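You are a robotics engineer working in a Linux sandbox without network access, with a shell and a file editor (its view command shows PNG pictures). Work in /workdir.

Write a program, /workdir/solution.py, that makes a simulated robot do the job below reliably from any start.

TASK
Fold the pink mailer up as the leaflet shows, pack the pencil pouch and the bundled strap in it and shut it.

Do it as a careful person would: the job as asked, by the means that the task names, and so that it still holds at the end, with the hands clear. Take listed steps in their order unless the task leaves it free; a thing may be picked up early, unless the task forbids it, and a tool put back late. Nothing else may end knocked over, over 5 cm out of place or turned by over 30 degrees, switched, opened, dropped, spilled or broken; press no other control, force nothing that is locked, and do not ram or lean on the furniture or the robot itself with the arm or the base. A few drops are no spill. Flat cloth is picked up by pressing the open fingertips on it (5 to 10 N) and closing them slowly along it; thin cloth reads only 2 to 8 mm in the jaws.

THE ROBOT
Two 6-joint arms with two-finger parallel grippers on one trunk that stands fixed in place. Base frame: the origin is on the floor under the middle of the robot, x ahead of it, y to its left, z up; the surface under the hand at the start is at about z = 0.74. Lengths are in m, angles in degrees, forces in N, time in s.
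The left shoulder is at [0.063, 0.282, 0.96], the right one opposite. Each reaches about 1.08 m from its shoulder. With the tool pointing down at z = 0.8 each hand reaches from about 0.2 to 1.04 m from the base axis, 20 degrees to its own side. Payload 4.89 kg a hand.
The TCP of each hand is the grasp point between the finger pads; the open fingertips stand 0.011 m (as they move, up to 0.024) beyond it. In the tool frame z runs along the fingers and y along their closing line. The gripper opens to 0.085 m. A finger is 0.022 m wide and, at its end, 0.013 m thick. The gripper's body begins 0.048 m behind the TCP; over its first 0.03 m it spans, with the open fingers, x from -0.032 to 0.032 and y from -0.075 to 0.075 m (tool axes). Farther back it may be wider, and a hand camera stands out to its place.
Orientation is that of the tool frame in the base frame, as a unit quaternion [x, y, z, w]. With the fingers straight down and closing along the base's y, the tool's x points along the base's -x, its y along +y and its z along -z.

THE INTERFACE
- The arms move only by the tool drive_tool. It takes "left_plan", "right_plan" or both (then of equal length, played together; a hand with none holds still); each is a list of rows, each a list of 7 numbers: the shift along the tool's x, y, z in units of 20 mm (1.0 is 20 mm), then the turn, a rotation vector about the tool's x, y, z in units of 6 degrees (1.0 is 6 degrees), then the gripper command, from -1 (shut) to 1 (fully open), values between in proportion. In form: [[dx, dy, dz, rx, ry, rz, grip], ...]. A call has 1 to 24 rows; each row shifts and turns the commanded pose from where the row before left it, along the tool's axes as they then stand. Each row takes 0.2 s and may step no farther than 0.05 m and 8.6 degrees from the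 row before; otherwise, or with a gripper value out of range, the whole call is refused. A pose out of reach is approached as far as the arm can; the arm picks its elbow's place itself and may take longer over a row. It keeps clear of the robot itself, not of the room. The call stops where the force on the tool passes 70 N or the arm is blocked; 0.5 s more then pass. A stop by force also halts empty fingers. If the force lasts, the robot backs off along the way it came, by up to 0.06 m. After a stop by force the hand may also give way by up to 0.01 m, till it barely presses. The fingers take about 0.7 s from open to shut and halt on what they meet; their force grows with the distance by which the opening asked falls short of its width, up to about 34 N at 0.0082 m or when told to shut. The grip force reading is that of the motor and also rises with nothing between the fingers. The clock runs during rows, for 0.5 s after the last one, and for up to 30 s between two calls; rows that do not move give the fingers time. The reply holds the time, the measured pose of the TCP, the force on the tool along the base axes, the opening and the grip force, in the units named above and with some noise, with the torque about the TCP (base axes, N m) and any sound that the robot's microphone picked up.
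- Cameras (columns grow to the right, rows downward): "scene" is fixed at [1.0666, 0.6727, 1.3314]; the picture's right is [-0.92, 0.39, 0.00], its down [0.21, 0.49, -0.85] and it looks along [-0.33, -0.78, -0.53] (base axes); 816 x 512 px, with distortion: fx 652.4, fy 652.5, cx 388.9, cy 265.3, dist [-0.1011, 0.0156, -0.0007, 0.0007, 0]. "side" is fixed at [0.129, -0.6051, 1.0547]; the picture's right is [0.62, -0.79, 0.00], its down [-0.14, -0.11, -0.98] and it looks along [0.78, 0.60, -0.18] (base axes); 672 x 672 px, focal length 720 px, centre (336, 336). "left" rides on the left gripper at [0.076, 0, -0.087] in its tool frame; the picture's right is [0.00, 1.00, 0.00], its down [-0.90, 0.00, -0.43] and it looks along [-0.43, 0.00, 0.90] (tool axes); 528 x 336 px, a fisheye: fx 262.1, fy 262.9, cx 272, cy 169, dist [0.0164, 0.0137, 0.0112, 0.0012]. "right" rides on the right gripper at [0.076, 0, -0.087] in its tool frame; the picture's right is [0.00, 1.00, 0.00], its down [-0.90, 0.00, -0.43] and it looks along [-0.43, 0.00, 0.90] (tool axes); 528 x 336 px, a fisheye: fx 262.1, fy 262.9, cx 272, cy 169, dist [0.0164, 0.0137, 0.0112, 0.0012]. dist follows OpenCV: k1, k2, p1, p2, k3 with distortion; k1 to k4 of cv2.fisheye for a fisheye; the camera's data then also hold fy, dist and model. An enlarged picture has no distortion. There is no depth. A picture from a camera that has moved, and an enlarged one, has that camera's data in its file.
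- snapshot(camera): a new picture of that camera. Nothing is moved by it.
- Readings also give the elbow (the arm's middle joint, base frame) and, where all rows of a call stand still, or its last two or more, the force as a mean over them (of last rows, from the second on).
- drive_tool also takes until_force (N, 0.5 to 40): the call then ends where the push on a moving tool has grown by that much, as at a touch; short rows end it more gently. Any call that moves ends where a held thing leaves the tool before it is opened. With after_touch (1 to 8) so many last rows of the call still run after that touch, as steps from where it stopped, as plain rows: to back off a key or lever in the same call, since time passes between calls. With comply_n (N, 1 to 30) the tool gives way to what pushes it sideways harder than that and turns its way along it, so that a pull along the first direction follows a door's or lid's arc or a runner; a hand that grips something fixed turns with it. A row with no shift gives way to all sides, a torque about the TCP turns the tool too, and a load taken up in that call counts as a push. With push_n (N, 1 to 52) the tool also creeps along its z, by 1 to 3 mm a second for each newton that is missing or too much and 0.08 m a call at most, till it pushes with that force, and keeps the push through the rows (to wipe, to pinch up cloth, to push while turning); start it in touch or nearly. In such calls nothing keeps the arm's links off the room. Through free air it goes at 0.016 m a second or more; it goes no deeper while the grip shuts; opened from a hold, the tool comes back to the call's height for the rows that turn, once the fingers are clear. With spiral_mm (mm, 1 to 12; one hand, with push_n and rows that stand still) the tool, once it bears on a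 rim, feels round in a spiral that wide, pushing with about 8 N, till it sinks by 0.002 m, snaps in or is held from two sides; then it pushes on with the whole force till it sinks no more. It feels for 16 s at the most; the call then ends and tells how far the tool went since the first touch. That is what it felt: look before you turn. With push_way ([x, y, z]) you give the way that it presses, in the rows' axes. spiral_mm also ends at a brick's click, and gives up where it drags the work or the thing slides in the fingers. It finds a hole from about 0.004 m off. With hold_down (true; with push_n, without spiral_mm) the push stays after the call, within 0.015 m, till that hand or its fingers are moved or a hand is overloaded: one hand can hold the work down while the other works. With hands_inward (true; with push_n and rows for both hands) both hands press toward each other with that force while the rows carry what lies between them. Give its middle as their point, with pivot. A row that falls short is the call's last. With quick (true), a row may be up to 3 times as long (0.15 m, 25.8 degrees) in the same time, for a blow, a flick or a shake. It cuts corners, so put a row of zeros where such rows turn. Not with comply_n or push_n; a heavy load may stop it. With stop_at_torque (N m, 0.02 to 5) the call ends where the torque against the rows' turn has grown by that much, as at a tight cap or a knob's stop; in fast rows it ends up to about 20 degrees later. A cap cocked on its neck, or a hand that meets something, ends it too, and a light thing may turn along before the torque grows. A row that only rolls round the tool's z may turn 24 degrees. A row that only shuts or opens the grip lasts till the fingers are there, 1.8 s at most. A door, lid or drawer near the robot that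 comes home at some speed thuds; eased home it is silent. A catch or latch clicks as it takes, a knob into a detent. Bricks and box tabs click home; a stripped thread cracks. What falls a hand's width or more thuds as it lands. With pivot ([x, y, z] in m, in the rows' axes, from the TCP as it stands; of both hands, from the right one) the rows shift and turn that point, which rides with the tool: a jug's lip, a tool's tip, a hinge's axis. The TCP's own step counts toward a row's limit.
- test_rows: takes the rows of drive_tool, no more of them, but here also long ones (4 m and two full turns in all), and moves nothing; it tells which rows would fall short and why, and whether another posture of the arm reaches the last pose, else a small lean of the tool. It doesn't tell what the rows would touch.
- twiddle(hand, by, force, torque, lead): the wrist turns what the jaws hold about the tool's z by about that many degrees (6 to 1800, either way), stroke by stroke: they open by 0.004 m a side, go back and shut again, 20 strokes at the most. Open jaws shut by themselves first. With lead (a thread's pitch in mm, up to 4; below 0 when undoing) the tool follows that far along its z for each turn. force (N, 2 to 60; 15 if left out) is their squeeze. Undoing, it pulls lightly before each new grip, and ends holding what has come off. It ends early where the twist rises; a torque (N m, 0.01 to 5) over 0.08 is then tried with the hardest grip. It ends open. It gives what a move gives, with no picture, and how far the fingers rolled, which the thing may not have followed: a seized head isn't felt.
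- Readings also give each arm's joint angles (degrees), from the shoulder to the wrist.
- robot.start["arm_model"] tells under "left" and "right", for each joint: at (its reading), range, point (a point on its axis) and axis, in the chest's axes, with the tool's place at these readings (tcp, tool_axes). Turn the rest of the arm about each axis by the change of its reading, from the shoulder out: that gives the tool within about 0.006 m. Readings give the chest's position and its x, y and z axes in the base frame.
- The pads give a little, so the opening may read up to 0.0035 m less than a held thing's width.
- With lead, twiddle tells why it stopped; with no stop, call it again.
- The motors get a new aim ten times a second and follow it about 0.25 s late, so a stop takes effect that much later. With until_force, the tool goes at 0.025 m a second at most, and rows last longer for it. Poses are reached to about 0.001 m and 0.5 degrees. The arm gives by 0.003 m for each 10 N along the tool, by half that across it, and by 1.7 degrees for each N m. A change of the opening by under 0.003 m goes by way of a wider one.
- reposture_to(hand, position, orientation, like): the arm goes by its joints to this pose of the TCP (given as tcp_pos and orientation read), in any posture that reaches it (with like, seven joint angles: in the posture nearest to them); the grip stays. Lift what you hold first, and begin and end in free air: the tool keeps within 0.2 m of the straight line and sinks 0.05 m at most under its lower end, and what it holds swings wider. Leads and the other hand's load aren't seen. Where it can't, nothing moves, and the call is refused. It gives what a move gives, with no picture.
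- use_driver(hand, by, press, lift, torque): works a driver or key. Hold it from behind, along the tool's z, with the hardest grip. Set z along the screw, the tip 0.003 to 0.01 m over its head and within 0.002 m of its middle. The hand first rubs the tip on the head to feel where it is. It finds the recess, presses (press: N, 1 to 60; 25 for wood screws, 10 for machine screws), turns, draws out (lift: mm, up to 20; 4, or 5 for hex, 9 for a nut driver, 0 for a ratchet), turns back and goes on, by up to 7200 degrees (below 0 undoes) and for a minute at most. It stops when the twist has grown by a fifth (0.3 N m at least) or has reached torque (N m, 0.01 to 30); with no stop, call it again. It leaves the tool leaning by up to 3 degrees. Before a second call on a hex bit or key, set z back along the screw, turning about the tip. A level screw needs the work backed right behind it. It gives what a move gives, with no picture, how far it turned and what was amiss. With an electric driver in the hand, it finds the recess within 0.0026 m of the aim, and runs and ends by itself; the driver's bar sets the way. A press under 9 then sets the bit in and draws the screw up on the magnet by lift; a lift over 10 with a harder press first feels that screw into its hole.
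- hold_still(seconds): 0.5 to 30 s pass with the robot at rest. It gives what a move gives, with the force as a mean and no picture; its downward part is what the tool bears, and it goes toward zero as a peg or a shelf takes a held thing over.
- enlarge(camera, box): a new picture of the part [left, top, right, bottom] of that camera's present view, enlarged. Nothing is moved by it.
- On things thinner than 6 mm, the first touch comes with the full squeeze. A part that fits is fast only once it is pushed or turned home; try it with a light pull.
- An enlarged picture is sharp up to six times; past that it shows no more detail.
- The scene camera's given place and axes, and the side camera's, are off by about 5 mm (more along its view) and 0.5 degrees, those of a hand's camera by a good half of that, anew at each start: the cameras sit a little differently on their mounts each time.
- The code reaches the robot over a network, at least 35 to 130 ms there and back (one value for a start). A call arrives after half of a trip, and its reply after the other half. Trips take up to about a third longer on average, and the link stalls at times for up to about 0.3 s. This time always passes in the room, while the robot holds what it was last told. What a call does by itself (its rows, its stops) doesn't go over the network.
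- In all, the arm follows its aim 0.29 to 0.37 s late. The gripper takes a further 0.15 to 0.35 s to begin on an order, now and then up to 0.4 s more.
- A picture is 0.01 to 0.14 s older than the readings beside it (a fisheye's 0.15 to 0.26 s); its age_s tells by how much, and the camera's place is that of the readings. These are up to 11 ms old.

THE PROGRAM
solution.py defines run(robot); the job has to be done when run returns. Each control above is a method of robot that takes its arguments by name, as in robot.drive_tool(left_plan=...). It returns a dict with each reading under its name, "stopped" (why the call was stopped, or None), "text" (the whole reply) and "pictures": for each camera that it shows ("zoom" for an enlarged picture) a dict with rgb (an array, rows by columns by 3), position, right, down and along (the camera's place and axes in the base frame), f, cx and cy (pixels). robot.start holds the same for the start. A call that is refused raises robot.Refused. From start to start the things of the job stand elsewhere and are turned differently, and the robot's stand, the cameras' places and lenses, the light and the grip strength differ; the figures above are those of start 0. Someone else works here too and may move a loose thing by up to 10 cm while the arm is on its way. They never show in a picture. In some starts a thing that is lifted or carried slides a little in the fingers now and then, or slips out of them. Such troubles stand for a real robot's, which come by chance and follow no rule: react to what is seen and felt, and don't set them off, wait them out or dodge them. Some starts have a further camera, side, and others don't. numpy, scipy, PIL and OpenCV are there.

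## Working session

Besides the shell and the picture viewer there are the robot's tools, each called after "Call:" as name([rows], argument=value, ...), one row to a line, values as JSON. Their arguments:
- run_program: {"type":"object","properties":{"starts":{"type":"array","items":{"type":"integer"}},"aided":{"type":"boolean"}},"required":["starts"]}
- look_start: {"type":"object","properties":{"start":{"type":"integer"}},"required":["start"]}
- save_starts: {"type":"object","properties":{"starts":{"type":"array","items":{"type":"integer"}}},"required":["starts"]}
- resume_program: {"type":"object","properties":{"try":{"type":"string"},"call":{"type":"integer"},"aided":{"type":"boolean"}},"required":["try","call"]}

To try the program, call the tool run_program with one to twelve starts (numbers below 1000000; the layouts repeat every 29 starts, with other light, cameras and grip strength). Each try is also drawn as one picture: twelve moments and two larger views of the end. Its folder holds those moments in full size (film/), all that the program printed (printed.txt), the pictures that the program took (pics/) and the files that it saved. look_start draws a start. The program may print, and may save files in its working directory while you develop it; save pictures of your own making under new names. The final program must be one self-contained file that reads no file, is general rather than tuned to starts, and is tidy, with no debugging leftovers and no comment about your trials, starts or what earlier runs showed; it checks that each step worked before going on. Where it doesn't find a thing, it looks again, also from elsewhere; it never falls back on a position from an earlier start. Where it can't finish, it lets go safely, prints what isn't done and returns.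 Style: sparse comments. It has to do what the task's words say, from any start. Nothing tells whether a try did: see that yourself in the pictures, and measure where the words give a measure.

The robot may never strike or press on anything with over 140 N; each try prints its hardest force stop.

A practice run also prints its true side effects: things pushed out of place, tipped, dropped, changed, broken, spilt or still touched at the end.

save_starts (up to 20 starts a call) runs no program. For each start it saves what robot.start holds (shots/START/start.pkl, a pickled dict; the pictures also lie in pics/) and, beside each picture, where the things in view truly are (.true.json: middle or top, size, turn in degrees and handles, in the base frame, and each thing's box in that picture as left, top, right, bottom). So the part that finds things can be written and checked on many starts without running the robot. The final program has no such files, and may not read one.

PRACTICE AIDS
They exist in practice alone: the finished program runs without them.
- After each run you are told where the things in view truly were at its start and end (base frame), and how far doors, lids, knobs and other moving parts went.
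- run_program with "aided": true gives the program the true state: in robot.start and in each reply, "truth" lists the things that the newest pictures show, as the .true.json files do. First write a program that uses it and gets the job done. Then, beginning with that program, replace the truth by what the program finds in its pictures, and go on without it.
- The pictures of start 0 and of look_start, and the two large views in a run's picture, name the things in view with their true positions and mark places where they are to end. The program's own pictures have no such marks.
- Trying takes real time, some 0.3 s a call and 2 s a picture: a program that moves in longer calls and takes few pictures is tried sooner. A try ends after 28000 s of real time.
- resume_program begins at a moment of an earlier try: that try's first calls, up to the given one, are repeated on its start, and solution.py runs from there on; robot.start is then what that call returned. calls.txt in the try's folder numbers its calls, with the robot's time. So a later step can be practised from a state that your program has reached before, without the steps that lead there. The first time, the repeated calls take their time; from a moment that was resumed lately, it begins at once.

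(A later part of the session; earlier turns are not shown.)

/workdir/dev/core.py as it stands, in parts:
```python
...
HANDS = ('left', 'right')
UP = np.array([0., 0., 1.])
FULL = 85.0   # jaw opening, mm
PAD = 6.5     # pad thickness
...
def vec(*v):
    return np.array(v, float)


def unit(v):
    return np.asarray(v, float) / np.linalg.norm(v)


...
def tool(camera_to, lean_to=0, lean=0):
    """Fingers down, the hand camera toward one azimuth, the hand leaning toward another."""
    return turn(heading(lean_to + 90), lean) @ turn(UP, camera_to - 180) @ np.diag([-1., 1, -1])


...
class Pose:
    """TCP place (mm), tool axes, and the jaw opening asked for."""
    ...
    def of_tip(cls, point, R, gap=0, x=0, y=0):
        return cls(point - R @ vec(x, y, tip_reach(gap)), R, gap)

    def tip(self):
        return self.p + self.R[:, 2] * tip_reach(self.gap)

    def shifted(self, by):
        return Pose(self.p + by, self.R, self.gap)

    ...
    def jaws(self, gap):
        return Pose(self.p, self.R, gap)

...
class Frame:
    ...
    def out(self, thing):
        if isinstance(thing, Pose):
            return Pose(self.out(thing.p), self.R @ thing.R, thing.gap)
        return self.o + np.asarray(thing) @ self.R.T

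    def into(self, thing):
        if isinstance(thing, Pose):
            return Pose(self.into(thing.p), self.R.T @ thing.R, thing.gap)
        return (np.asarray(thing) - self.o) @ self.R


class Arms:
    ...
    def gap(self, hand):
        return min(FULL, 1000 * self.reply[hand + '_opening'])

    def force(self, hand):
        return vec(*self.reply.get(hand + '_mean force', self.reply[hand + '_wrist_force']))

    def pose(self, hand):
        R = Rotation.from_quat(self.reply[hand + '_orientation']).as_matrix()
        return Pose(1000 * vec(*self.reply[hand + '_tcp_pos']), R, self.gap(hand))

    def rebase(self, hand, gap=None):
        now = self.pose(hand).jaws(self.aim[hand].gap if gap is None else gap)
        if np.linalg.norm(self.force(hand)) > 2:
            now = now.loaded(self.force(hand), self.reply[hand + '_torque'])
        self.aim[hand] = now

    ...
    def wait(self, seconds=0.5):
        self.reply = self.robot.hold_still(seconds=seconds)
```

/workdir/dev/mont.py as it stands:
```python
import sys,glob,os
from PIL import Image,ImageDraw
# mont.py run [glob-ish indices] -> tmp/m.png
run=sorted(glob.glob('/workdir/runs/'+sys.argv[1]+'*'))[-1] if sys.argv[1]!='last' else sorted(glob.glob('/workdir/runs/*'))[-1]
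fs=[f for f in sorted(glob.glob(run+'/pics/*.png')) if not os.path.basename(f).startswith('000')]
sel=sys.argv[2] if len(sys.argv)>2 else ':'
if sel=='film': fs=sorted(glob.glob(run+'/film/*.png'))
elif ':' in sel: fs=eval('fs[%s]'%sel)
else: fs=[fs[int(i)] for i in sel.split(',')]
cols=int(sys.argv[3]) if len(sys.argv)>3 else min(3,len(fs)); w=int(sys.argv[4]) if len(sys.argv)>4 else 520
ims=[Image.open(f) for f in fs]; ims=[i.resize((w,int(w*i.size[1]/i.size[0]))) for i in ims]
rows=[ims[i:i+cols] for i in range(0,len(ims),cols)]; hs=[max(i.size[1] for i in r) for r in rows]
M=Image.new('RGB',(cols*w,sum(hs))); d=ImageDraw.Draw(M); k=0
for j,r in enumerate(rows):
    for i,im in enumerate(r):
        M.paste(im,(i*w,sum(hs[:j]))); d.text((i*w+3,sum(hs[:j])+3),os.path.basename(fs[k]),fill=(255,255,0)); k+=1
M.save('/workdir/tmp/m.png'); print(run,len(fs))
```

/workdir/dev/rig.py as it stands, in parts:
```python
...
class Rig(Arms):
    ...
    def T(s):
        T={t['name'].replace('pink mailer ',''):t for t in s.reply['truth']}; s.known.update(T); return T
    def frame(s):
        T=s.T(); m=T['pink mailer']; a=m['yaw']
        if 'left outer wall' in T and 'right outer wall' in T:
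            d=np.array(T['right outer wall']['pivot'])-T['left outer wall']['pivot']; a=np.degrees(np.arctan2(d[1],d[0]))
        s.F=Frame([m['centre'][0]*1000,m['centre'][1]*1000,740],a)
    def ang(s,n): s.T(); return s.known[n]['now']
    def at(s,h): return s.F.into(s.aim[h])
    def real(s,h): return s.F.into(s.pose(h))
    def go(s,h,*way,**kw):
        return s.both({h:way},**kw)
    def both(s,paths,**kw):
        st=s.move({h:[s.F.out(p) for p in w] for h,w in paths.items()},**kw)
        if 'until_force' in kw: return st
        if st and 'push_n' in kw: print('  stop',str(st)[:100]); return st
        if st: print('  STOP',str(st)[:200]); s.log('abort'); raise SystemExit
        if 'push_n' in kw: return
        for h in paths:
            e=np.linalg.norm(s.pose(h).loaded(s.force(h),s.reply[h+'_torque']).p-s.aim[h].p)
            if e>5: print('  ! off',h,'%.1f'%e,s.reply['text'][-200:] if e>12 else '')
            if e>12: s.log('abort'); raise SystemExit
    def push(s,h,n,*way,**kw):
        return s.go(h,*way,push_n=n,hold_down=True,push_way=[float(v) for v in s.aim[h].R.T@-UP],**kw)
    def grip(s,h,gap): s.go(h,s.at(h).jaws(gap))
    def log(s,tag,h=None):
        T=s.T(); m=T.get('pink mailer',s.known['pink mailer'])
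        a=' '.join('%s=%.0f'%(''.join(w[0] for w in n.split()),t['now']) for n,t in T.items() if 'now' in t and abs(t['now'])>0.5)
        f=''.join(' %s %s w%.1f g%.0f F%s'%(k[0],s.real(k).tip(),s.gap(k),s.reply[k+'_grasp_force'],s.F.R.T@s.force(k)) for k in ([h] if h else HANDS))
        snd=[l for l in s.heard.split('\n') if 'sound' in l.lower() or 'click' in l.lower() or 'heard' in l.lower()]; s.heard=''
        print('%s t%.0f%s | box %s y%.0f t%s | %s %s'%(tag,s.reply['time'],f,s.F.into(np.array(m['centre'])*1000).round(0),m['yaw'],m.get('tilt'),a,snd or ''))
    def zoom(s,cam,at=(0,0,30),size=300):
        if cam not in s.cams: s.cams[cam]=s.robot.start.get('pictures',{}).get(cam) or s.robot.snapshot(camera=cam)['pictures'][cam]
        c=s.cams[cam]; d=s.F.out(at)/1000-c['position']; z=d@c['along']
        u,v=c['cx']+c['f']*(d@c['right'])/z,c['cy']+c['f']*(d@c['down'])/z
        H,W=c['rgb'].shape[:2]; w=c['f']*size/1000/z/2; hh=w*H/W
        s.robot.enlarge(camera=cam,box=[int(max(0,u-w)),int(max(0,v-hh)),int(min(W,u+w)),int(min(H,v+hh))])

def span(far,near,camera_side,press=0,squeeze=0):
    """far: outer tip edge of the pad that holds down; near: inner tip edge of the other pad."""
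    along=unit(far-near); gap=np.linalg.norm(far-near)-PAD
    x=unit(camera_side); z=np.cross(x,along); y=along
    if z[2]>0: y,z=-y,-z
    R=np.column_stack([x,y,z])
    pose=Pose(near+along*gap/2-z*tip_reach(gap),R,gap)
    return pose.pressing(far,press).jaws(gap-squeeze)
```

Call:
run_program(starts=[3], aided=true)

```text
start 3: the program ran to its end; ended at 58 s after 35 calls; force stops 0; side effects: none; picture: runs/015_start3/film.png
truly, at the start (base frame, m): pink mailer middle [0.749, 0.101, 0.741], turned -94.0 degrees; pencil pouch middle [0.968, 0.3, 0.749], turned -123.0 degrees; pink mailer inside top [0.753, 0.101, 0.743], turned -94.0 degrees; bundled strap middle [0.779, -0.179, 0.748], turned -32.0 degrees; pink mailer left front ear middle [0.674, 0.217, 0.741], turned to -0.0 degrees (shut 90.0, open 0.0); pivot pin middle [0.715, -0.27, 0.763], turned -90.0 degrees; pink mailer right inner wall middle [0.737, -0.084, 0.741], turned to 0.0 degrees (shut 90.0, open 0.0); pink mailer right front ear middle [0.66, -0.005, 0.741], turned to -0.0 degrees (shut 90.0, open 0.0); pink mailer right wall top middle [0.739, -0.052, 0.741], turned to 0.0 degrees (shut 90.0, open 0.0); pink mailer left inner wall middle [0.76, 0.286, 0.741], turned to 0.0 degrees (shut 90.0, open 0.0); ball grip middle [0.715, -0.355, 0.758], turned -90.0 degrees; pink mailer left wall top middle [0.758, 0.254, 0.741], turned to 0.0 degrees (shut 90.0, open 0.0); return spring middle [0.785, -0.27, 0.755], turned -90.0 degrees; pink mailer left outer wall middle [0.756, 0.221, 0.741], turned to -0.0 degrees (shut 90.0, open 0.0); pink mailer right outer wall middle [0.741, -0.019, 0.741], turned to -0.0 degrees (shut 90.0, open 0.0); pink mailer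 front wall middle [0.666, 0.106, 0.741], turned to 0.0 degrees (shut 90.0, open 0.0)
truly, at the end (base frame, m): pink mailer middle [0.76, 0.101, 0.742], turned -94.0 degrees; pencil pouch middle [0.968, 0.3, 0.749], turned -123.0 degrees; pink mailer inside top [0.764, 0.101, 0.743], turned -94.0 degrees; bundled strap middle [0.779, -0.179, 0.748], turned -32.0 degrees; pink mailer front wall middle [0.677, 0.107, 0.745], turned to 6.3 degrees (shut 90.0, open 0.0); pink mailer left front ear middle [0.686, 0.217, 0.745], turned to 0.2 degrees (shut 90.0, open 0.0); pink mailer left outer wall middle [0.768, 0.221, 0.742], turned to 0.3 degrees (shut 90.0, open 0.0); pink mailer left wall top middle [0.77, 0.254, 0.742], turned to -0.0 degrees (shut 90.0, open 0.0); pink mailer right front ear middle [0.671, -0.004, 0.745], turned to 0.3 degrees (shut 90.0, open 0.0); pink mailer back wall middle [0.843, 0.095, 0.742], turned to -0.0 degrees (shut 90.0, open 0.0); pink mailer left inner wall middle [0.772, 0.286, 0.742], turned to -0.1 degrees (shut 90.0, open 0.0); pink mailer right outer wall middle [0.752, -0.019, 0.742], turned to 0.3 degrees (shut 90.0, open 0.0); pink mailer left back ear middle [0.849, 0.206, 0.742], turned to 0.5 degrees (shut 90.0, open 0.0); pink mailer right wall top middle [0.749, -0.052, 0.742], turned to -0.2 degrees (shut 90.0, open 0.0); pink mailer right back ear middle [0.834, -0.015, 0.742], turned to 0.3 degrees (shut 90.0, open 0.0); pink mailer right inner wall middle [0.747, -0.084, 0.742], turned to -0.1 degrees (shut 90.0, open 0.0)
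truly, parts that move: pink mailer left front ear turns from 90 (shut) to 0 (open) degrees: -0 at the start, -0 to 0.2 on the way, 0.2 at the end; pink mailer right inner wall turns from 90 (shut) to 0 (open) degrees: 0 at the start, -0.1 to 0 on the way, -0.1 at the end; pink mailer right front ear turns from 90 (shut) to 0 (open) degrees: -0 at the start, -0 to 0.4 on the way, 0.3 at the end; pink mailer right wall top turns from 90 (shut) to 0 (open) degrees: 0 at the start, -0.2 to 0 on the way, -0.2 at the end; pink mailer left inner wall turns from 90 (shut) to 0 (open) degrees: 0 at the start, -0.1 to 0 on the way, -0.1 at the end; pink mailer left wall top turns from 90 (shut) to 0 (open) degrees: 0 at the start, 0 to 0 on the way, -0 at the end; pink mailer left outer wall turns from 90 (shut) to 0 (open) degrees: -0 at the start, -0 to 0.7 on the way, 0.3 at the end; pink mailer right outer wall turns from 90 (shut) to 0 (open) degrees: -0 at the start, -0 to 0.5 on the way, 0.3 at the end
closed t10 l [-34.5 -77.2   1.7] w71.9 g1 F[ 0.3 -1.   2.3] | box [0. 0. 1.] y-94 t0 |  
press t12 l [-34.5 -77.6   1.4] w70.7 g14 F[-2.  -7.4 24.6] | box [0. 0. 1.] y-94 t0 |  
squeeze t13 l [-34.6 -78.    1.3] w69.4 g22 F[-1.6 -9.  25.8] | box [0. 0. 1.] y-94 t0 |  
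a5 t15 l [-34.3 -76.7   2.2] w66.9 g22 F[ -0.4 -10.1  24.9] | box [-0.  2.  1.] y-93 t0 | fw=2 
a10 t16 l [-34.4 -76.5   4.7] w66.9 g22 F[ 0.1 -8.7 27. ] | box [-0.  2.  1.] y-93 t0 | fw=7 
a15 t18 l [-34.6 -75.7   7.2] w66.7 g21 F[ 0.6 -9.8 28.5] | box [-0.  2.  1.] y-93 t0 | fw=11 
a20 t19 l [-34.5 -75.1   9.6] w66.6 g21 F[ 0.7 -9.6 27.9] | box [-0.  3.  1.] y-93 t0 | fw=16 
  stop stopped in row 4 (left hand): the held thing left the tool; the commanded pose is now the measured o
a30 t20 l [-35.  -68.4  10.1] w60.3 g0 F[-0.6 -0.   0.3] | box [-1. -4.  1.] y-93 t0 | fw=4 
free t22 l [-35.2 -68.1  70.2] w60.3 g0 F[ 0.5 -0.8 -0.4] | box [-1. -3.  2.] y-93 t0 | fw=4 
closed t28 l [-34.9 -78.5   1.4] w71.1 g1 F[0.9 0.6 2.6] | box [ 0. -1.  2.] y-93 t0 | fw=4 
press t31 l [-34.8 -77.3   1. ] w70.4 g15 F[-2.6 -4.4 34.4] | box [0. 0. 1.] y-93 t0 | fw=4 
squeeze t33 l [-35.  -78.6   1.2] w66.3 g24 F[-2.9 -8.9 36.4] | box [0. 0. 1.] y-93 t0 | fw=4 
a5 t34 l [-34.6 -77.5   1.8] w68.0 g23 F[ -2.2 -10.4  31.2] | box [-0.  1.  1.] y-93 t0 | fw=6 
a10 t36 l [-34.7 -75.1   2.2] w74.0 g22 F[-1.  -2.6 27.7] | box [-0.  1.  1.] y-93 t0 | fw=8 
a15 t38 l [-34.5 -77.8  -4.7] w75.1 g13 F[-0.8 -4.9 22.5] | box [-0.  2.  2.] y-93 t0 | fw=4 
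free t40 l [-34.4 -79.8  44.9] w75.3 g0 F[-0.   0.3  0.9] | box [-0.  4.  2.] y-94 t0 | fw=4 
  ! off left 5.7 
closed t45 l [-35.  -78.4   1.4] w71.2 g1 F[-0.8 -0.9  2. ] | box [ 0. -1.  1.] y-94 t0 | fw=5 
press t47 l [-35.  -77.6   1. ] w71.2 g23 F[ -3.7 -10.7  42.8] | box [ 1. -1.  1.] y-94 t0 | fw=5 
squeeze t48 l [-35.  -77.9   1.2] w70.8 g23 F[-4.4 -9.6 44.9] | box [ 1. -1.  1.] y-94 t0 | fw=5 
a5 t50 l [-35. -75.   0.] w78.1 g21 F[-2.6 -1.1 33.2] | box [ 1. -1.  1.] y-94 t0 | fw=4 
a10 t52 l [-35.  -73.   -1.4] w84.3 g19 F[-1.2  0.5 31.5] | box [ 1. -1.  1.] y-94 t0 | fw=4 
a15 t53 l [-34.9 -72.9  -0.9] w84.3 g18 F[-3.6 -9.4 45.2] | box [1. 0. 1.] y-94 t0 | fw=6 
a20 t54 l [-34.8 -72.7   1.7] w84.3 g19 F[ -4.8 -14.7  49.5] | box [1. 0. 1.] y-94 t0 | fw=12 
a30 t57 l [-34.4 -73.2  -6.7] w79.2 g12 F[ -0.2 -11.2  26.1] | box [1. 6. 1.] y-93 t0 | fw=6 low=1 
free t58 l [-34.3 -74.5  42.2] w79.2 g0 F[-0.2 -0.5  0.9] | box [ 0. 10.  2.] y-94 t0 | fw=6
```

```bash
cd /workdir; cat > dev/x1.py <<'E'

def run(robot):
    s=Rig(robot); h='left'; X=-35; cam=vec(-1,0,0)
    def wall(a,r,n):
        a=np.radians(a); return vec(X,-54,1.5)+r*vec(0,-np.cos(a),np.sin(a))+n*vec(0,-np.sin(a),-np.cos(a))
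    def rel(tag):
        p=s.real(h); t=p.tip(); y=p.R[:,1]*np.sign(p.R[1,1]); near=t-y*p.gap/2; a=s.ang('front wall')
        d=near-wall(a,0,0); aa=np.radians(a)
        print(tag,'fw %.1f lean %.1f w %.1f g%.0f near r %.1f n %.1f far %s F%s box %s'%(a,np.degrees(np.arcsin(-y[2])),p.gap,s.reply[h+'_grasp_force'],d@[0,-np.cos(aa),np.sin(aa)],d@[0,-np.sin(aa),-np.cos(aa)],(t+y*(p.gap/2+PAD))[1:],(s.F.R.T@s.force(h))[1:],s.F.into(np.array(s.known['pink mailer']['centre'])*1000)[1:]))
    p0=span(vec(X,-119+90,3),vec(X,-119,0.2),cam)
    s.go(h,Pose(s.at(h).p,p0.R,FULL))
    eye=Pose.of_tip(vec(130,-135,12),tool(0,0,30),FULL)
    s.go('right',Pose(s.at('right').p,eye.R,FULL),eye.shifted(UP*50),eye)
    for press,sq in ((22,10),(22,10),(22,10)):
        s.frame()
        s.go(h,p0.shifted(UP*40),p0.shifted(UP*8))
        s.go(h,p0.shifted(-UP*4),until_force=3,step=3)
        far=vec(X,-40,3)
        s.go(h,span(far,wall(0,59.5,1.3),cam,3)); s.wait(); rel('closed')
        p=span(far,wall(0,58.8,1.3),cam); s.aim[h]=s.F.out(p)
        s.push(h,press,*[p.jaws(p.gap-press*.15)]*4); rel('press')
        s.push(h,press,*[p.jaws(p.gap-sq)]*4); rel('squeeze')
        for a in (8,16,19,22,25,28,32,38,45,55,70):
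            st=s.push(h,press,span(far,wall(a,58.8,1.3),cam,0,sq),swing=2); rel('a%d'%a)
            if a in (16,25): s.zoom('right',(X,-90,20),110)
            if st or s.ang('front wall')<a/2-3: break
        s.rebase(h,s.gap(h))
        s.go(h,s.at(h).shifted(UP*60)); s.log('free',h)
        if s.ang('front wall')>15: break
E
cat dev/core.py dev/rig.py dev/x1.py > solution.py; python3 -c "import solution"
```

```text
(no output)
```

Call:
run_program(starts=[3], aided=true)

```text
start 3: the program ran to its end; ended at 31 s after 17 calls; force stops 0; side effects: order box is still touched; picture: runs/016_start3/film.png
truly, at the start (base frame, m): pink mailer middle [0.749, 0.101, 0.741], turned -94.0 degrees; pencil pouch middle [0.968, 0.3, 0.749], turned -123.0 degrees; pink mailer inside top [0.753, 0.101, 0.743], turned -94.0 degrees; bundled strap middle [0.779, -0.179, 0.748], turned -32.0 degrees; pink mailer left front ear middle [0.674, 0.217, 0.741], turned to -0.0 degrees (shut 90.0, open 0.0); pivot pin middle [0.715, -0.27, 0.763], turned -90.0 degrees; pink mailer right inner wall middle [0.737, -0.084, 0.741], turned to 0.0 degrees (shut 90.0, open 0.0); pink mailer right front ear middle [0.66, -0.005, 0.741], turned to -0.0 degrees (shut 90.0, open 0.0); pink mailer right wall top middle [0.739, -0.052, 0.741], turned to 0.0 degrees (shut 90.0, open 0.0); pink mailer left inner wall middle [0.76, 0.286, 0.741], turned to 0.0 degrees (shut 90.0, open 0.0); ball grip middle [0.715, -0.355, 0.758], turned -90.0 degrees; pink mailer left wall top middle [0.758, 0.254, 0.741], turned to 0.0 degrees (shut 90.0, open 0.0); return spring middle [0.785, -0.27, 0.755], turned -90.0 degrees; pink mailer left outer wall middle [0.756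, 0.221, 0.741], turned to -0.0 degrees (shut 90.0, open 0.0); pink mailer right outer wall middle [0.741, -0.019, 0.741], turned to -0.0 degrees (shut 90.0, open 0.0); pink mailer front wall middle [0.666, 0.106, 0.741], turned to 0.0 degrees (shut 90.0, open 0.0)
truly, at the end (base frame, m): pink mailer middle [0.746, 0.102, 0.741], turned -93.0 degrees; pencil pouch middle [0.968, 0.3, 0.749], turned -123.0 degrees; pink mailer inside top [0.75, 0.102, 0.743], turned -93.0 degrees; bundled strap middle [0.779, -0.179, 0.748], turned -32.0 degrees; pink mailer front wall middle [0.663, 0.107, 0.744], turned to 4.0 degrees (shut 90.0, open 0.0); pink mailer right front ear middle [0.657, -0.004, 0.743], turned to -0.2 degrees (shut 90.0, open 0.0); pink mailer left front ear middle [0.67, 0.217, 0.744], turned to 0.3 degrees (shut 90.0, open 0.0); pink mailer left outer wall middle [0.753, 0.222, 0.742], turned to 0.3 degrees (shut 90.0, open 0.0); pink mailer right outer wall middle [0.739, -0.018, 0.742], turned to 0.1 degrees (shut 90.0, open 0.0); pink mailer right wall top middle [0.737, -0.051, 0.742], turned to -0.1 degrees (shut 90.0, open 0.0); pink mailer left wall top middle [0.754, 0.255, 0.742], turned to -0.0 degrees (shut 90.0, open 0.0); pink mailer right inner wall middle [0.735, -0.083, 0.742], turned to -0.0 degrees (shut 90.0, open 0.0); pink mailer back wall middle [0.829, 0.097, 0.742], turned to -0.0 degrees (shut 90.0, open 0.0); pink mailer left inner wall middle [0.756, 0.287, 0.742], turned to -0.0 degrees (shut 90.0, open 0.0); pink mailer left back ear middle [0.834, 0.208, 0.742], turned to 0.2 degrees (shut 90.0, open 0.0); pink mailer right back ear middle [0.821, -0.014, 0.742], turned to 0.0 degrees (shut 90.0, open 0.0)
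truly, parts that move: pink mailer left front ear turns from 90 (shut) to 0 (open) degrees: -0 at the start, -0 to 0.3 on the way, 0.3 at the end; pink mailer right inner wall turns from 90 (shut) to 0 (open) degrees: 0 at the start, 0 to 0 on the way, -0 at the end; pink mailer right front ear turns from 90 (shut) to 0 (open) degrees: -0 at the start, -1.9 to -0 on the way, -0.2 at the end; pink mailer right wall top turns from 90 (shut) to 0 (open) degrees: 0 at the start, -0.1 to 0 on the way, -0.1 at the end; pink mailer left inner wall turns from 90 (shut) to 0 (open) degrees: 0 at the start, 0 to 0 on the way, -0 at the end; pink mailer left wall top turns from 90 (shut) to 0 (open) degrees: 0 at the start, 0 to 0 on the way, -0 at the end; pink mailer left outer wall turns from 90 (shut) to 0 (open) degrees: -0 at the start, -0 to 0.4 on the way, 0.3 at the end; pink mailer right outer wall turns from 90 (shut) to 0 (open) degrees: -0 at the start, -0 to 0.9 on the way, 0.1 at the end
closed fw 0.3 lean -2.0 w 68.0 g1 near r 59.9 n 1.4 far [-39.5   3.1] F[0.8 2.4] box [-1.1  1. ]
press fw 0.2 lean -2.0 w 66.2 g12 near r 59.5 n 1.6 far [-40.8   2.7] F[-5.1 21.5] box [-1.1  1. ]
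squeeze fw 0.2 lean -2.0 w 63.6 g21 near r 59.4 n 1.3 far [-43.3   2.8] F[-10.4  23.8] box [-1.  1.]
a8 fw 5.1 lean 2.8 w 61.5 g16 near r 56.1 n 1.2 far [-42.1   1.9] F[-7.5 24.3] box [2. 1.]
a16 fw 12.3 lean 9.5 w 61.3 g16 near r 56.1 n 0.8 far [-42.1   1.5] F[-7.6 24.4] box [3. 1.]
a19 fw 14.7 lean 11.7 w 59.8 g18 near r 55.5 n 0.6 far [-43.    1.6] F[-8.1 24.2] box [3. 1.]
a22 fw 17.4 lean 14.2 w 60.2 g15 near r 55.7 n 0.1 far [-42.5   1.6] F[-9.3 21.6] box [3. 1.]
a25 fw 19.7 lean 16.4 w 59.7 g17 near r 55.4 n 0.2 far [-42.7   1.4] F[-8.8 25.1] box [3. 1.]
a28 fw 4.0 lean 18.6 w 54.5 g3 near r 47.2 n -16.1 far [-42.2   1.4] F[ 4.3 19.6] box [3. 1.]
  STOP stopped in row 1 (left hand): the held thing left the tool; the commanded pose is now the measured one
abort t31 l [-36.5 -73.1  10.6] w55.8 g0 F[-0.8 -0.6  2.2] r [ 129.9 -135.    12.9] w85.0 g0 F[-0.2 -0.8  0.4] | box [-1. -3.  1.] y-93 t0 | fw=4
```

```bash
cd /workdir; python3 dev/mont.py last -2: 2 560
```

```text
/workdir/runs/016_start3 2
```

View /workdir/tmp/m.png

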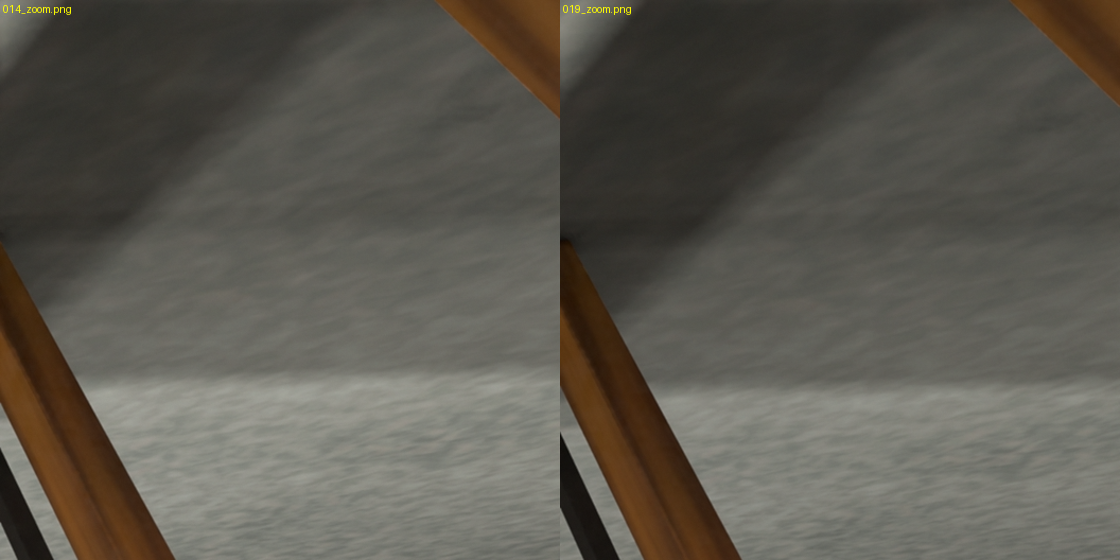

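```bash
cd /workdir; python3 - <<'E'
s=open('dev/rig.py').read()
s=s.replace("""        if 'until_force' in kw: return st
""","""        if 'until_force' in kw: return st
        if st and 'left the tool' in st and 'push_n' not in kw: print('  (lost)'); return s.both({h:w[-1:] for h,w in paths.items()},**kw)
""")
s=s.replace("""        c=s.cams[cam]; d=""","""        c=s.cams[cam]
        if cam in HANDS:
            p=s.pose(cam); c=dict(c,position=p.p/1000+p.R@[.076,0,-.087],right=p.R@[0,1,0],down=p.R@[-.9,0,-.43],along=p.R@[-.43,0,.9])
        d=""")
s=s.replace("""        H,W=c['rgb']""","""        if cam in HANDS:
            q=np.array([u-c['cx'],v-c['cy']])/c['f']; n=np.linalg.norm(q); u,v=q/n*np.arctan(n)*c['f']+[c['cx'],c['cy']]; z=np.linalg.norm(d)
        H,W=c['rgb']""")
open('dev/rig.py','w').write(s)
s=open('dev/x1.py').read()
i=s.index("    for press,sq in")
s=s[:i]+'''    for press,sq in ((20,9),(20,9),(20,9)):
        s.frame(); a0=s.ang('front wall')
        s.go(h,p0.shifted(UP*40),p0.shifted(UP*8))
        s.go(h,p0.shifted(-UP*4),until_force=3,step=3)
        far=vec(X,-40,3)
        s.go(h,span(far,wall(0,59.5,1.3),cam,3)); s.wait(); rel('closed')
        p=span(far,wall(0,58.8,1.3),cam); s.aim[h]=s.F.out(p)
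        s.push(h,press,*[p.jaws(p.gap-press*.15)]*4)
        s.push(h,press,*[p.jaws(p.gap-sq)]*3); rel('squeeze')
        s.zoom('right',(X,-95,10),110)
        st=s.push(h,press,*[span(far,wall(a,58.8,1.3),cam,0,sq) for a in (10,20,30,40)],swing=4); rel('a40')
        s.zoom('right',(X,-95,25),110)
        if not st and s.ang('front wall')>20:
            st=s.push(h,press,*[span(far,wall(a,58.8,1.3),cam,0,sq) for a in (50,60,70)],swing=4); rel('a70')
        s.rebase(h,s.gap(h))
        s.go(h,s.at(h).shifted(UP*60)); s.log('free',h)
        if s.ang('front wall')>15: break
'''
open('dev/x1.py','w').write(s)
E
cat dev/core.py dev/rig.py dev/x1.py > solution.py; python3 -c "import solution"
```

```text
(no output)
```

Call:
run_program(starts=[3], aided=true)

```text
start 3: the program ran to its end; ended at 55 s after 32 calls; force stops 0; side effects: none; picture: runs/017_start3/film.png
truly, at the start (base frame, m): pink mailer middle [0.749, 0.101, 0.741], turned -94.0 degrees; pencil pouch middle [0.968, 0.3, 0.749], turned -123.0 degrees; pink mailer inside top [0.753, 0.101, 0.743], turned -94.0 degrees; bundled strap middle [0.779, -0.179, 0.748], turned -32.0 degrees; pink mailer left front ear middle [0.674, 0.217, 0.741], turned to -0.0 degrees (shut 90.0, open 0.0); pivot pin middle [0.715, -0.27, 0.763], turned -90.0 degrees; pink mailer right inner wall middle [0.737, -0.084, 0.741], turned to 0.0 degrees (shut 90.0, open 0.0); pink mailer right front ear middle [0.66, -0.005, 0.741], turned to -0.0 degrees (shut 90.0, open 0.0); pink mailer right wall top middle [0.739, -0.052, 0.741], turned to 0.0 degrees (shut 90.0, open 0.0); pink mailer left inner wall middle [0.76, 0.286, 0.741], turned to 0.0 degrees (shut 90.0, open 0.0); ball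 grip middle [0.715, -0.355, 0.758], turned -90.0 degrees; pink mailer left wall top middle [0.758, 0.254, 0.741], turned to 0.0 degrees (shut 90.0, open 0.0); return spring middle [0.785, -0.27, 0.755], turned -90.0 degrees; pink mailer left outer wall middle [0.756, 0.221, 0.741], turned to -0.0 degrees (shut 90.0, open 0.0); pink mailer right outer wall middle [0.741, -0.019, 0.741], turned to -0.0 degrees (shut 90.0, open 0.0); pink mailer front wall middle [0.666, 0.106, 0.741], turned to 0.0 degrees (shut 90.0, open 0.0)
truly, at the end (base frame, m): pink mailer middle [0.759, 0.094, 0.742], turned -99.0 degrees; pencil pouch middle [0.968, 0.3, 0.749], turned -123.0 degrees; pink mailer inside top [0.763, 0.093, 0.743], turned -99.0 degrees; bundled strap middle [0.779, -0.179, 0.748], turned -32.0 degrees; pink mailer right front ear middle [0.662, -0.004, 0.746], turned to -0.8 degrees (shut 90.0, open 0.0); pink mailer front wall middle [0.677, 0.106, 0.747], turned to 10.4 degrees (shut 90.0, open 0.0); pink mailer left front ear middle [0.695, 0.216, 0.747], turned to 0.0 degrees (shut 90.0, open 0.0); pink mailer right wall top middle [0.736, -0.058, 0.742], turned to -0.1 degrees (shut 90.0, open 0.0); pink mailer right outer wall middle [0.741, -0.025, 0.742], turned to 0.2 degrees (shut 90.0, open 0.0); pink mailer left outer wall middle [0.777, 0.213, 0.742], turned to 0.4 degrees (shut 90.0, open 0.0); pink mailer right inner wall middle [0.732, -0.09, 0.742], turned to -0.0 degrees (shut 90.0, open 0.0); pink mailer left wall top middle [0.782, 0.245, 0.742], turned to -0.2 degrees (shut 90.0, open 0.0); pink mailer back wall middle [0.842, 0.081, 0.742], turned to 0.0 degrees (shut 90.0, open 0.0); pink mailer left inner wall middle [0.787, 0.277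, 0.742], turned to -0.1 degrees (shut 90.0, open 0.0); pink mailer left back ear middle [0.857, 0.191, 0.742], turned to 0.4 degrees (shut 90.0, open 0.0); pink mailer right back ear middle [0.824, -0.028, 0.742], turned to 0.1 degrees (shut 90.0, open 0.0)
truly, parts that move: pink mailer left front ear turns from 90 (shut) to 0 (open) degrees: -0 at the start, -0 to -0 on the way, 0 at the end; pink mailer right inner wall turns from 90 (shut) to 0 (open) degrees: 0 at the start, 0 to 0 on the way, -0 at the end; pink mailer right front ear turns from 90 (shut) to 0 (open) degrees: -0 at the start, -0.8 to -0 on the way, -0.8 at the end; pink mailer right wall top turns from 90 (shut) to 0 (open) degrees: 0 at the start, -0.1 to 0 on the way, -0.1 at the end; pink mailer left inner wall turns from 90 (shut) to 0 (open) degrees: 0 at the start, -0.1 to 0 on the way, -0.1 at the end; pink mailer left wall top turns from 90 (shut) to 0 (open) degrees: 0 at the start, -0.2 to 0 on the way, -0.2 at the end; pink mailer left outer wall turns from 90 (shut) to 0 (open) degrees: -0 at the start, -0 to 0.5 on the way, 0.4 at the end; pink mailer right outer wall turns from 90 (shut) to 0 (open) degrees: -0 at the start, -0 to 0.3 on the way, 0.2 at the end
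closed fw 0.0 lean -2.0 w 67.9 g1 near r 59.9 n 1.1 far [-39.5   3.1] F[1.  2.4] box [-1.  1.]
squeeze fw 0.0 lean -2.0 w 62.8 g19 near r 58.9 n 1.3 far [-43.7   2.6] F[-8.  21.7] box [0. 1.]
  stop stopped in row 12 (left hand): the held thing left the tool; the commanded pose is now the measured 
a40 fw 6.6 lean 27.3 w 52.9 g0 near r 42.8 n -18.7 far [-41.6  -2.2] F[-0.4  0.4] box [-12.   2.]
free t24 l [-34.4 -70.   73.5] w53.6 g0 F[-0.1 -0.2 -0.2] | box [ -0. -10.   2.] y-93 t0 | fw=7 
closed fw 6.6 lean -2.2 w 67.2 g1 near r 59.7 n 8.3 far [-40.6   3. ] F[0.1 3.2] box [0. 2.]
squeeze fw 6.9 lean -2.2 w 60.9 g14 near r 57.0 n 8.2 far [-44.2   2.7] F[-6.2 21. ] box [0. 1.]
a40 fw 7.8 lean 30.1 w 57.3 g0 near r 49.7 n -10.2 far [-46.7 -13.6] F[-1.2  4.5] box [10.2  1. ]
  ! off left 5.7 
free t39 l [-36.8 -79.6  57.8] w57.3 g0 F[-0.4  0.5 -0.6] | box [ 2. 10.  2.] y-95 t0 | fw=8 
  ! off left 7.3 
closed fw 8.2 lean -2.1 w 68.2 g1 near r 58.9 n 9.9 far [-39.1   2.9] F[1.  1.9] box [-1.  1.]
squeeze fw 8.6 lean -2.1 w 60.8 g12 near r 56.4 n 9.6 far [-43.9   3. ] F[-8.5 20.9] box [0.1 2. ]
  stop stopped in row 12 (left hand): the held thing left the tool; the commanded pose is now the measured 
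a40 fw 10.1 lean 30.4 w 58.5 g0 near r 49.4 n -10.2 far [-44.8 -12.7] F[-0.4  2.2] box [10.4  2. ]
free t55 l [-35.  -76.1  64.4] w58.8 g0 F[-0.6  1.2  0. ] | box [ 4. 10.  2.] y-99 t0 | rfe=-1 fw=10
```

```bash
cd /workdir; python3 dev/mont.py last : 2 500
```

```text
/workdir/runs/017_start3 6
```

View /workdir/tmp/m.png

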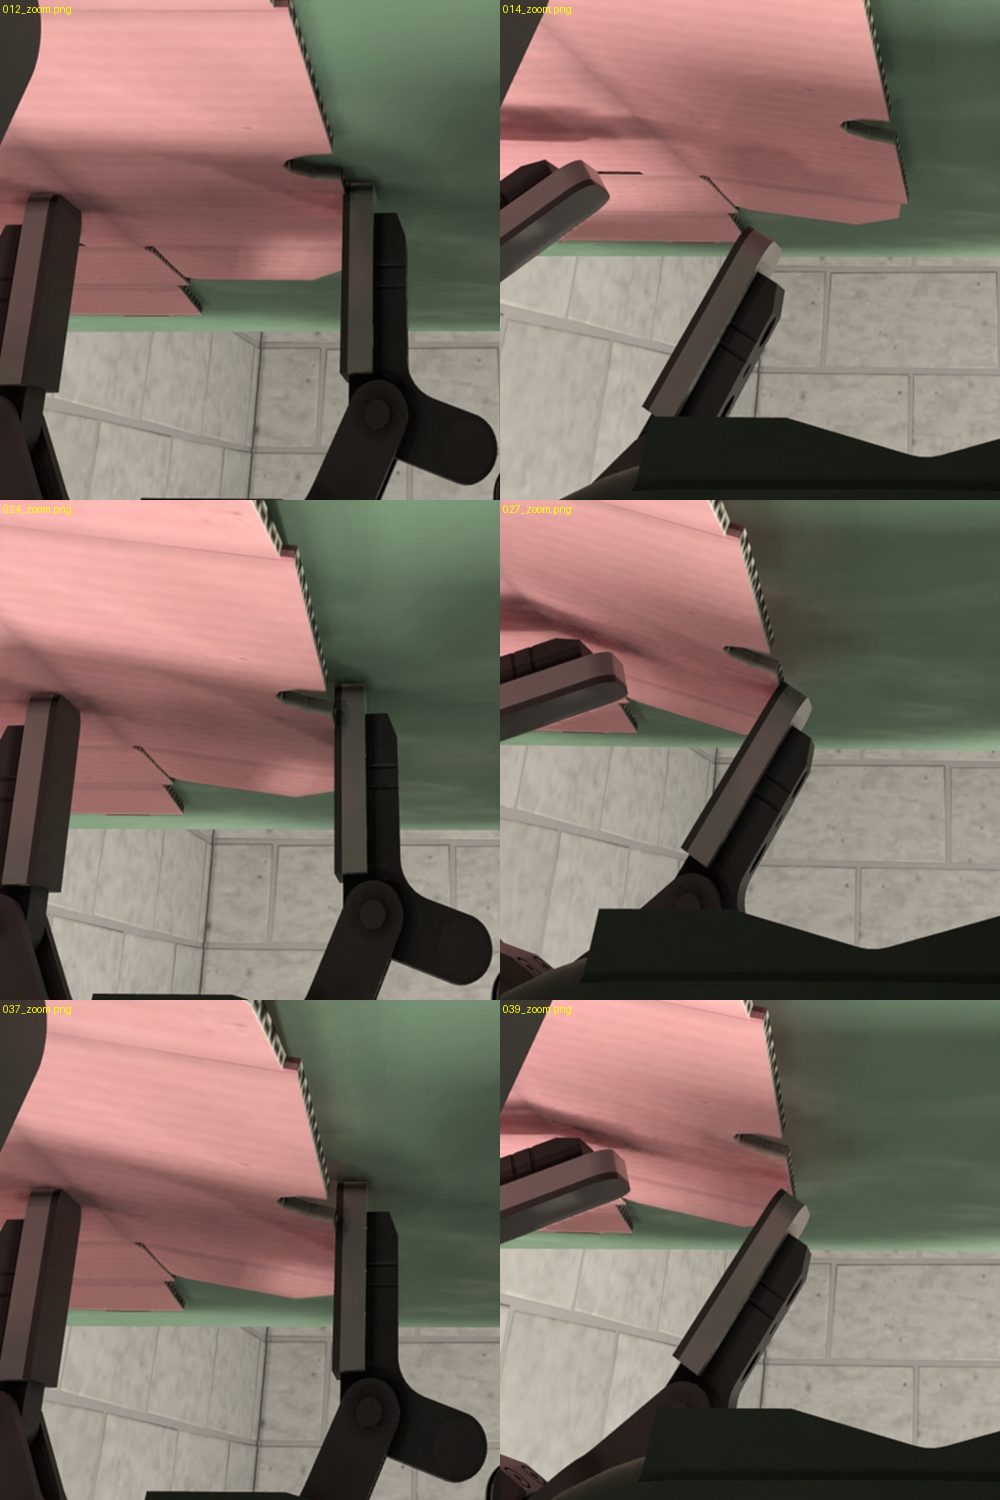

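```bash
cd /workdir
python3 - <<'E'
s=open('dev/rig.py').read()
s=s.replace("""    def push(s,h,n,*way,**kw):
        return s.go(h,*way,push_n=n,hold_down=True,push_way=[float(v) for v in s.aim[h].R.T@-UP],**kw)
""","""    def push(s,h,n,*way,to=-UP,hold=True,**kw):
        if hold: kw['hold_down']=True
        return s.go(h,*way,push_n=n,push_way=[float(v) for v in s.aim[h].R.T@s.F.R@to],**kw)
    def pin(s,h,pose,n):
        s.go(h,pose.shifted(UP*8)); s.go(h,pose.shifted(-UP*6),until_force=3,step=3); s.push(h,n,*[s.at(h)]*4)
    def lift(s,h,by=60):
        s.rebase(h); s.go(h,s.at(h).shifted(UP*by))
    def high(s,h,pose,z=170,**kw):
        a=s.at(h); up=lambda p:p.shifted(UP*max(0,z-p.tip()[2]))
        s.go(h,up(a),up(pose),**kw)
""")
i=s.index('def span')
s=s[:i]+'''def paddle(point,R,toward,gap=0):
    """Pose whose tip corner/edge that leads in the direction `toward` lies at point."""
    d=R.T@unit(toward)
    return Pose.of_tip(point,R,gap,x=11*np.clip(d[0]*8,-1,1),y=(gap/2+PAD)*np.clip(d[1]*8,-1,1))
'''
open('dev/rig.py','w').write(s)
E
cat > dev/x1.py <<'E'

def run(robot):
    s=Rig(robot); A,B='left','right'; X=25
    def wall(a,r,n=1.5):
        a=np.radians(a); return vec(X,-54,1.5)+r*vec(0,-np.cos(a),np.sin(a))+n*vec(0,-np.sin(a),-np.cos(a))
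    def rel(tag):
        p=s.real(B); t=p.tip(); y=p.R[:,1]*np.sign(p.R[1,1]); near=t+y*PAD; a=s.ang('front wall')
        o=s.F.into(np.array(s.known['pink mailer']['centre'])*1000); d=near-wall(a,0,0)-[0,o[1],0]; aa=np.radians(a)
        print(tag,'fw %.1f r %.1f n %.1f F%s A%s box %s %.0f'%(a,d@[0,-np.cos(aa),np.sin(aa)],d@[0,-np.sin(aa),-np.cos(aa)],(s.F.R.T@s.force(B))[1:],(s.F.R.T@s.force(A))[1:],o[:2],s.known['pink mailer']['yaw']))
    pa=paddle(vec(X,40,3),tool(90,180,28),-UP); Y=vec(0,1,0)
    pb=paddle(vec(X,-118,0),tool(0),Y)
    s.high(A,pa); s.pin(A,pa,30); s.high(B,pb)
    for N in (12,16,16):
        s.go(B,pb.shifted(UP*8)); s.go(B,pb.shifted(-UP*6),until_force=3,step=3)
        s.go(B,s.at(B).shifted(Y*15),until_force=3,step=3); rel('touch')
        s.push(B,N,*[s.at(B)]*3,to=Y); rel('push')
        p=s.at(B); a0=s.ang('front wall')
        for aa in ((5,10,15),(20,25),(30,35,40)):
            s.push(B,N,*[p.shifted(wall(a+a0,58.8)-wall(a0,58.8)) for a in aa],to=Y,step=3); rel('a%d'%aa[-1])
            if s.ang('front wall')<aa[-1]-10: break
        s.rebase(B); s.go(B,s.at(B).shifted(vec(0,-25,5))); s.log('free')
        if s.ang('front wall')>12: break
E
cat dev/core.py dev/rig.py dev/x1.py > solution.py; python3 -c "import solution"
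```

```text
(no output)
```

Call:
run_program(starts=[3], aided=true)

```text
start 3: the program ran to its end; ended at 6 s after 1 calls; force stops 0; side effects: none; picture: runs/018_start3/film.png
truly, at the start (base frame, m): pink mailer middle [0.749, 0.101, 0.741], turned -94.0 degrees; pencil pouch middle [0.968, 0.3, 0.749], turned -123.0 degrees; pink mailer inside top [0.753, 0.101, 0.743], turned -94.0 degrees; bundled strap middle [0.779, -0.179, 0.748], turned -32.0 degrees; pink mailer left front ear middle [0.674, 0.217, 0.741], turned to -0.0 degrees (shut 90.0, open 0.0); pivot pin middle [0.715, -0.27, 0.763], turned -90.0 degrees; pink mailer right inner wall middle [0.737, -0.084, 0.741], turned to 0.0 degrees (shut 90.0, open 0.0); pink mailer right front ear middle [0.66, -0.005, 0.741], turned to -0.0 degrees (shut 90.0, open 0.0); pink mailer right wall top middle [0.739, -0.052, 0.741], turned to 0.0 degrees (shut 90.0, open 0.0); pink mailer left inner wall middle [0.76, 0.286, 0.741], turned to 0.0 degrees (shut 90.0, open 0.0); ball grip middle [0.715, -0.355, 0.758], turned -90.0 degrees; pink mailer left wall top middle [0.758, 0.254, 0.741], turned to 0.0 degrees (shut 90.0, open 0.0); return spring middle [0.785, -0.27, 0.755], turned -90.0 degrees; pink mailer left outer wall middle [0.756, 0.221, 0.741], turned to -0.0 degrees (shut 90.0, open 0.0); pink mailer right outer wall middle [0.741, -0.019, 0.741], turned to -0.0 degrees (shut 90.0, open 0.0); pink mailer front wall middle [0.666, 0.106, 0.741], turned to 0.0 degrees (shut 90.0, open 0.0)
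truly, at the end (base frame, m): pink mailer middle [0.749, 0.101, 0.741], turned -94.0 degrees; pencil pouch middle [0.968, 0.3, 0.749], turned -123.0 degrees; pink mailer inside top [0.753, 0.101, 0.743], turned -94.0 degrees; bundled strap middle [0.779, -0.179, 0.748], turned -32.0 degrees; pink mailer back wall middle [0.832, 0.096, 0.741], turned to -0.0 degrees (shut 90.0, open 0.0); pink mailer front wall middle [0.666, 0.106, 0.741], turned to 0.0 degrees (shut 90.0, open 0.0); pink mailer right back ear middle [0.824, -0.015, 0.741], turned to 0.0 degrees (shut 90.0, open 0.0); pink mailer right outer wall middle [0.741, -0.019, 0.741], turned to -0.0 degrees (shut 90.0, open 0.0); pink mailer left back ear middle [0.838, 0.207, 0.741], turned to 0.0 degrees (shut 90.0, open 0.0); pink mailer left outer wall middle [0.756, 0.221, 0.741], turned to -0.0 degrees (shut 90.0, open 0.0); pink mailer lid middle [0.914, 0.091, 0.741], turned to -0.0 degrees (shut 90.0, open 0.0); pink mailer right wall top middle [0.739, -0.052, 0.741], turned to 0.0 degrees (shut 90.0, open 0.0); pink mailer right front ear middle [0.66, -0.005, 0.741], turned to -0.0 degrees (shut 90.0, open 0.0); pink mailer right lid wing middle [0.908, -0.01, 0.741], turned to 0.0 degrees (shut 90.0, open 0.0); pink mailer left front ear middle [0.674, 0.217, 0.741], turned to -0.0 degrees (shut 90.0, open 0.0); pink mailer left wall top middle [0.758, 0.254, 0.741], turned to 0.0 degrees (shut 90.0, open 0.0)
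truly, parts that move: pink mailer left front ear turns from 90 (shut) to 0 (open) degrees: -0 at the start, -0 to -0 on the way, -0 at the end; pink mailer right inner wall turns from 90 (shut) to 0 (open) degrees: 0 at the start, 0 to 0 on the way, 0 at the end; pink mailer right front ear turns from 90 (shut) to 0 (open) degrees: -0 at the start, -0 to -0 on the way, -0 at the end; pink mailer right wall top turns from 90 (shut) to 0 (open) degrees: 0 at the start, 0 to 0 on the way, 0 at the end; pink mailer left inner wall turns from 90 (shut) to 0 (open) degrees: 0 at the start, 0 to 0 on the way, 0 at the end; pink mailer left wall top turns from 90 (shut) to 0 (open) degrees: 0 at the start, 0 to 0 on the way, 0 at the end; pink mailer left outer wall turns from 90 (shut) to 0 (open) degrees: -0 at the start, -0 to -0 on the way, -0 at the end; pink mailer right outer wall turns from 90 (shut) to 0 (open) degrees: -0 at the start, -0 to -0 on the way, -0 at the end
  ! off left 14.3 ow: [0.1412, -0.3968, 1.3763]
left joints allow a turn about the tool's z of: [350.0, 0.0]
chest position: [0.0001, 0.0001, 0.96]
chest axes: [[1.0, 0.0, 0.0], [0.0, 1.0, -0.0001], [0.0, 0.0001, 1.0]]
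abort t6 l [ 21.   29.1 172.4] w0.0 g19 F[ 0.4  0.1 -0.1] r [ 282.2 -155.4  265.5] w85.0 g0 F[ 0.2  0.  -0.5] | box [0. 0. 1.] y-94 t0 |
```

```bash
cd /workdir; python3 -c "
import pickle,numpy as np
np.set_printoptions(precision=3,suppress=True,linewidth=150)
s=pickle.load(open('shots/3/start.pkl','rb'))
for h in ('left','right'):
  m=s['arm_model'][h]
  for k,v in m.items(): print(h,k,np.array(v).tolist())
"
```

```text
left at [-4.25, -0.05, 0.0, 112.15, 112.1, 90.0, -4.26]
left range [[-170.0, 170.0], [-95.0, 112.0], [0.0, 0.0], [2.0, 164.0], [-66.0, 273.0], [-170.0, 170.0], [-175.0, 175.0]]
left point [[0.06, 0.42, 0.0], [0.0702, 0.2824, 0.0], [0.0702, 0.2824, 0.0], [0.0602, 0.413, 0.425], [0.4224, 0.4399, 0.2775], [0.4318, 0.3133, 0.2775], [0.5315, 0.3207, 0.1775]]
left axis [[0.0, 0.0, -1.0], [-0.0741, 0.9972, 0.0], [0.0, 0.0, 0.0], [-0.0741, 0.9972, 0.0], [0.0741, -0.9972, 0.0], [0.9972, 0.0741, 0.0], [0.0, 0.0, 1.0]]
left slides [False, False, False, False, False, False, False]
left tcp [0.5315, 0.3207, 0.0354]
left tool_axes [[-1.0, 0.0002, 0.0], [0.0002, 1.0, 0.0], [0.0, 0.0, -1.0]]
right at [12.19, 11.4, 0.0, 96.14, 107.53, 89.95, 12.19]
right range [[-170.0, 170.0], [-95.0, 112.0], [0.0, 0.0], [2.0, 164.0], [-66.0, 273.0], [-170.0, 170.0], [-175.0, 175.0]]
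right point [[0.06, -0.42, 0.0], [0.0309, -0.2851, 0.0], [0.0309, -0.2851, 0.0], [0.1406, -0.3954, 0.4166], [0.506, -0.3165, 0.2985], [0.4791, -0.1923, 0.2985], [0.5769, -0.1712, 0.1984]]
right axis [[0.0, 0.0, 1.0], [-0.2112, 0.9774, 0.0], [0.0, 0.0, 0.0], [-0.2112, 0.9774, 0.0], [0.2112, -0.9774, 0.0], [-0.9774, -0.2112, 0.0002], [-0.0004, 0.0007, -1.0]]
right slides [False, False, False, False, False, False, False]
right tcp [0.5768, -0.171, 0.0564]
right tool_axes [[-1.0, -0.0001, 0.0004], [-0.0001, 1.0, 0.0007], [-0.0004, 0.0007, -1.0]]
```

```bash
cd /workdir
sed -i 's/tool(90,180,28)/tool(135,135,33)/' dev/x1.py; cat dev/core.py dev/rig.py dev/x1.py > solution.py
```

```text
(no output)
```

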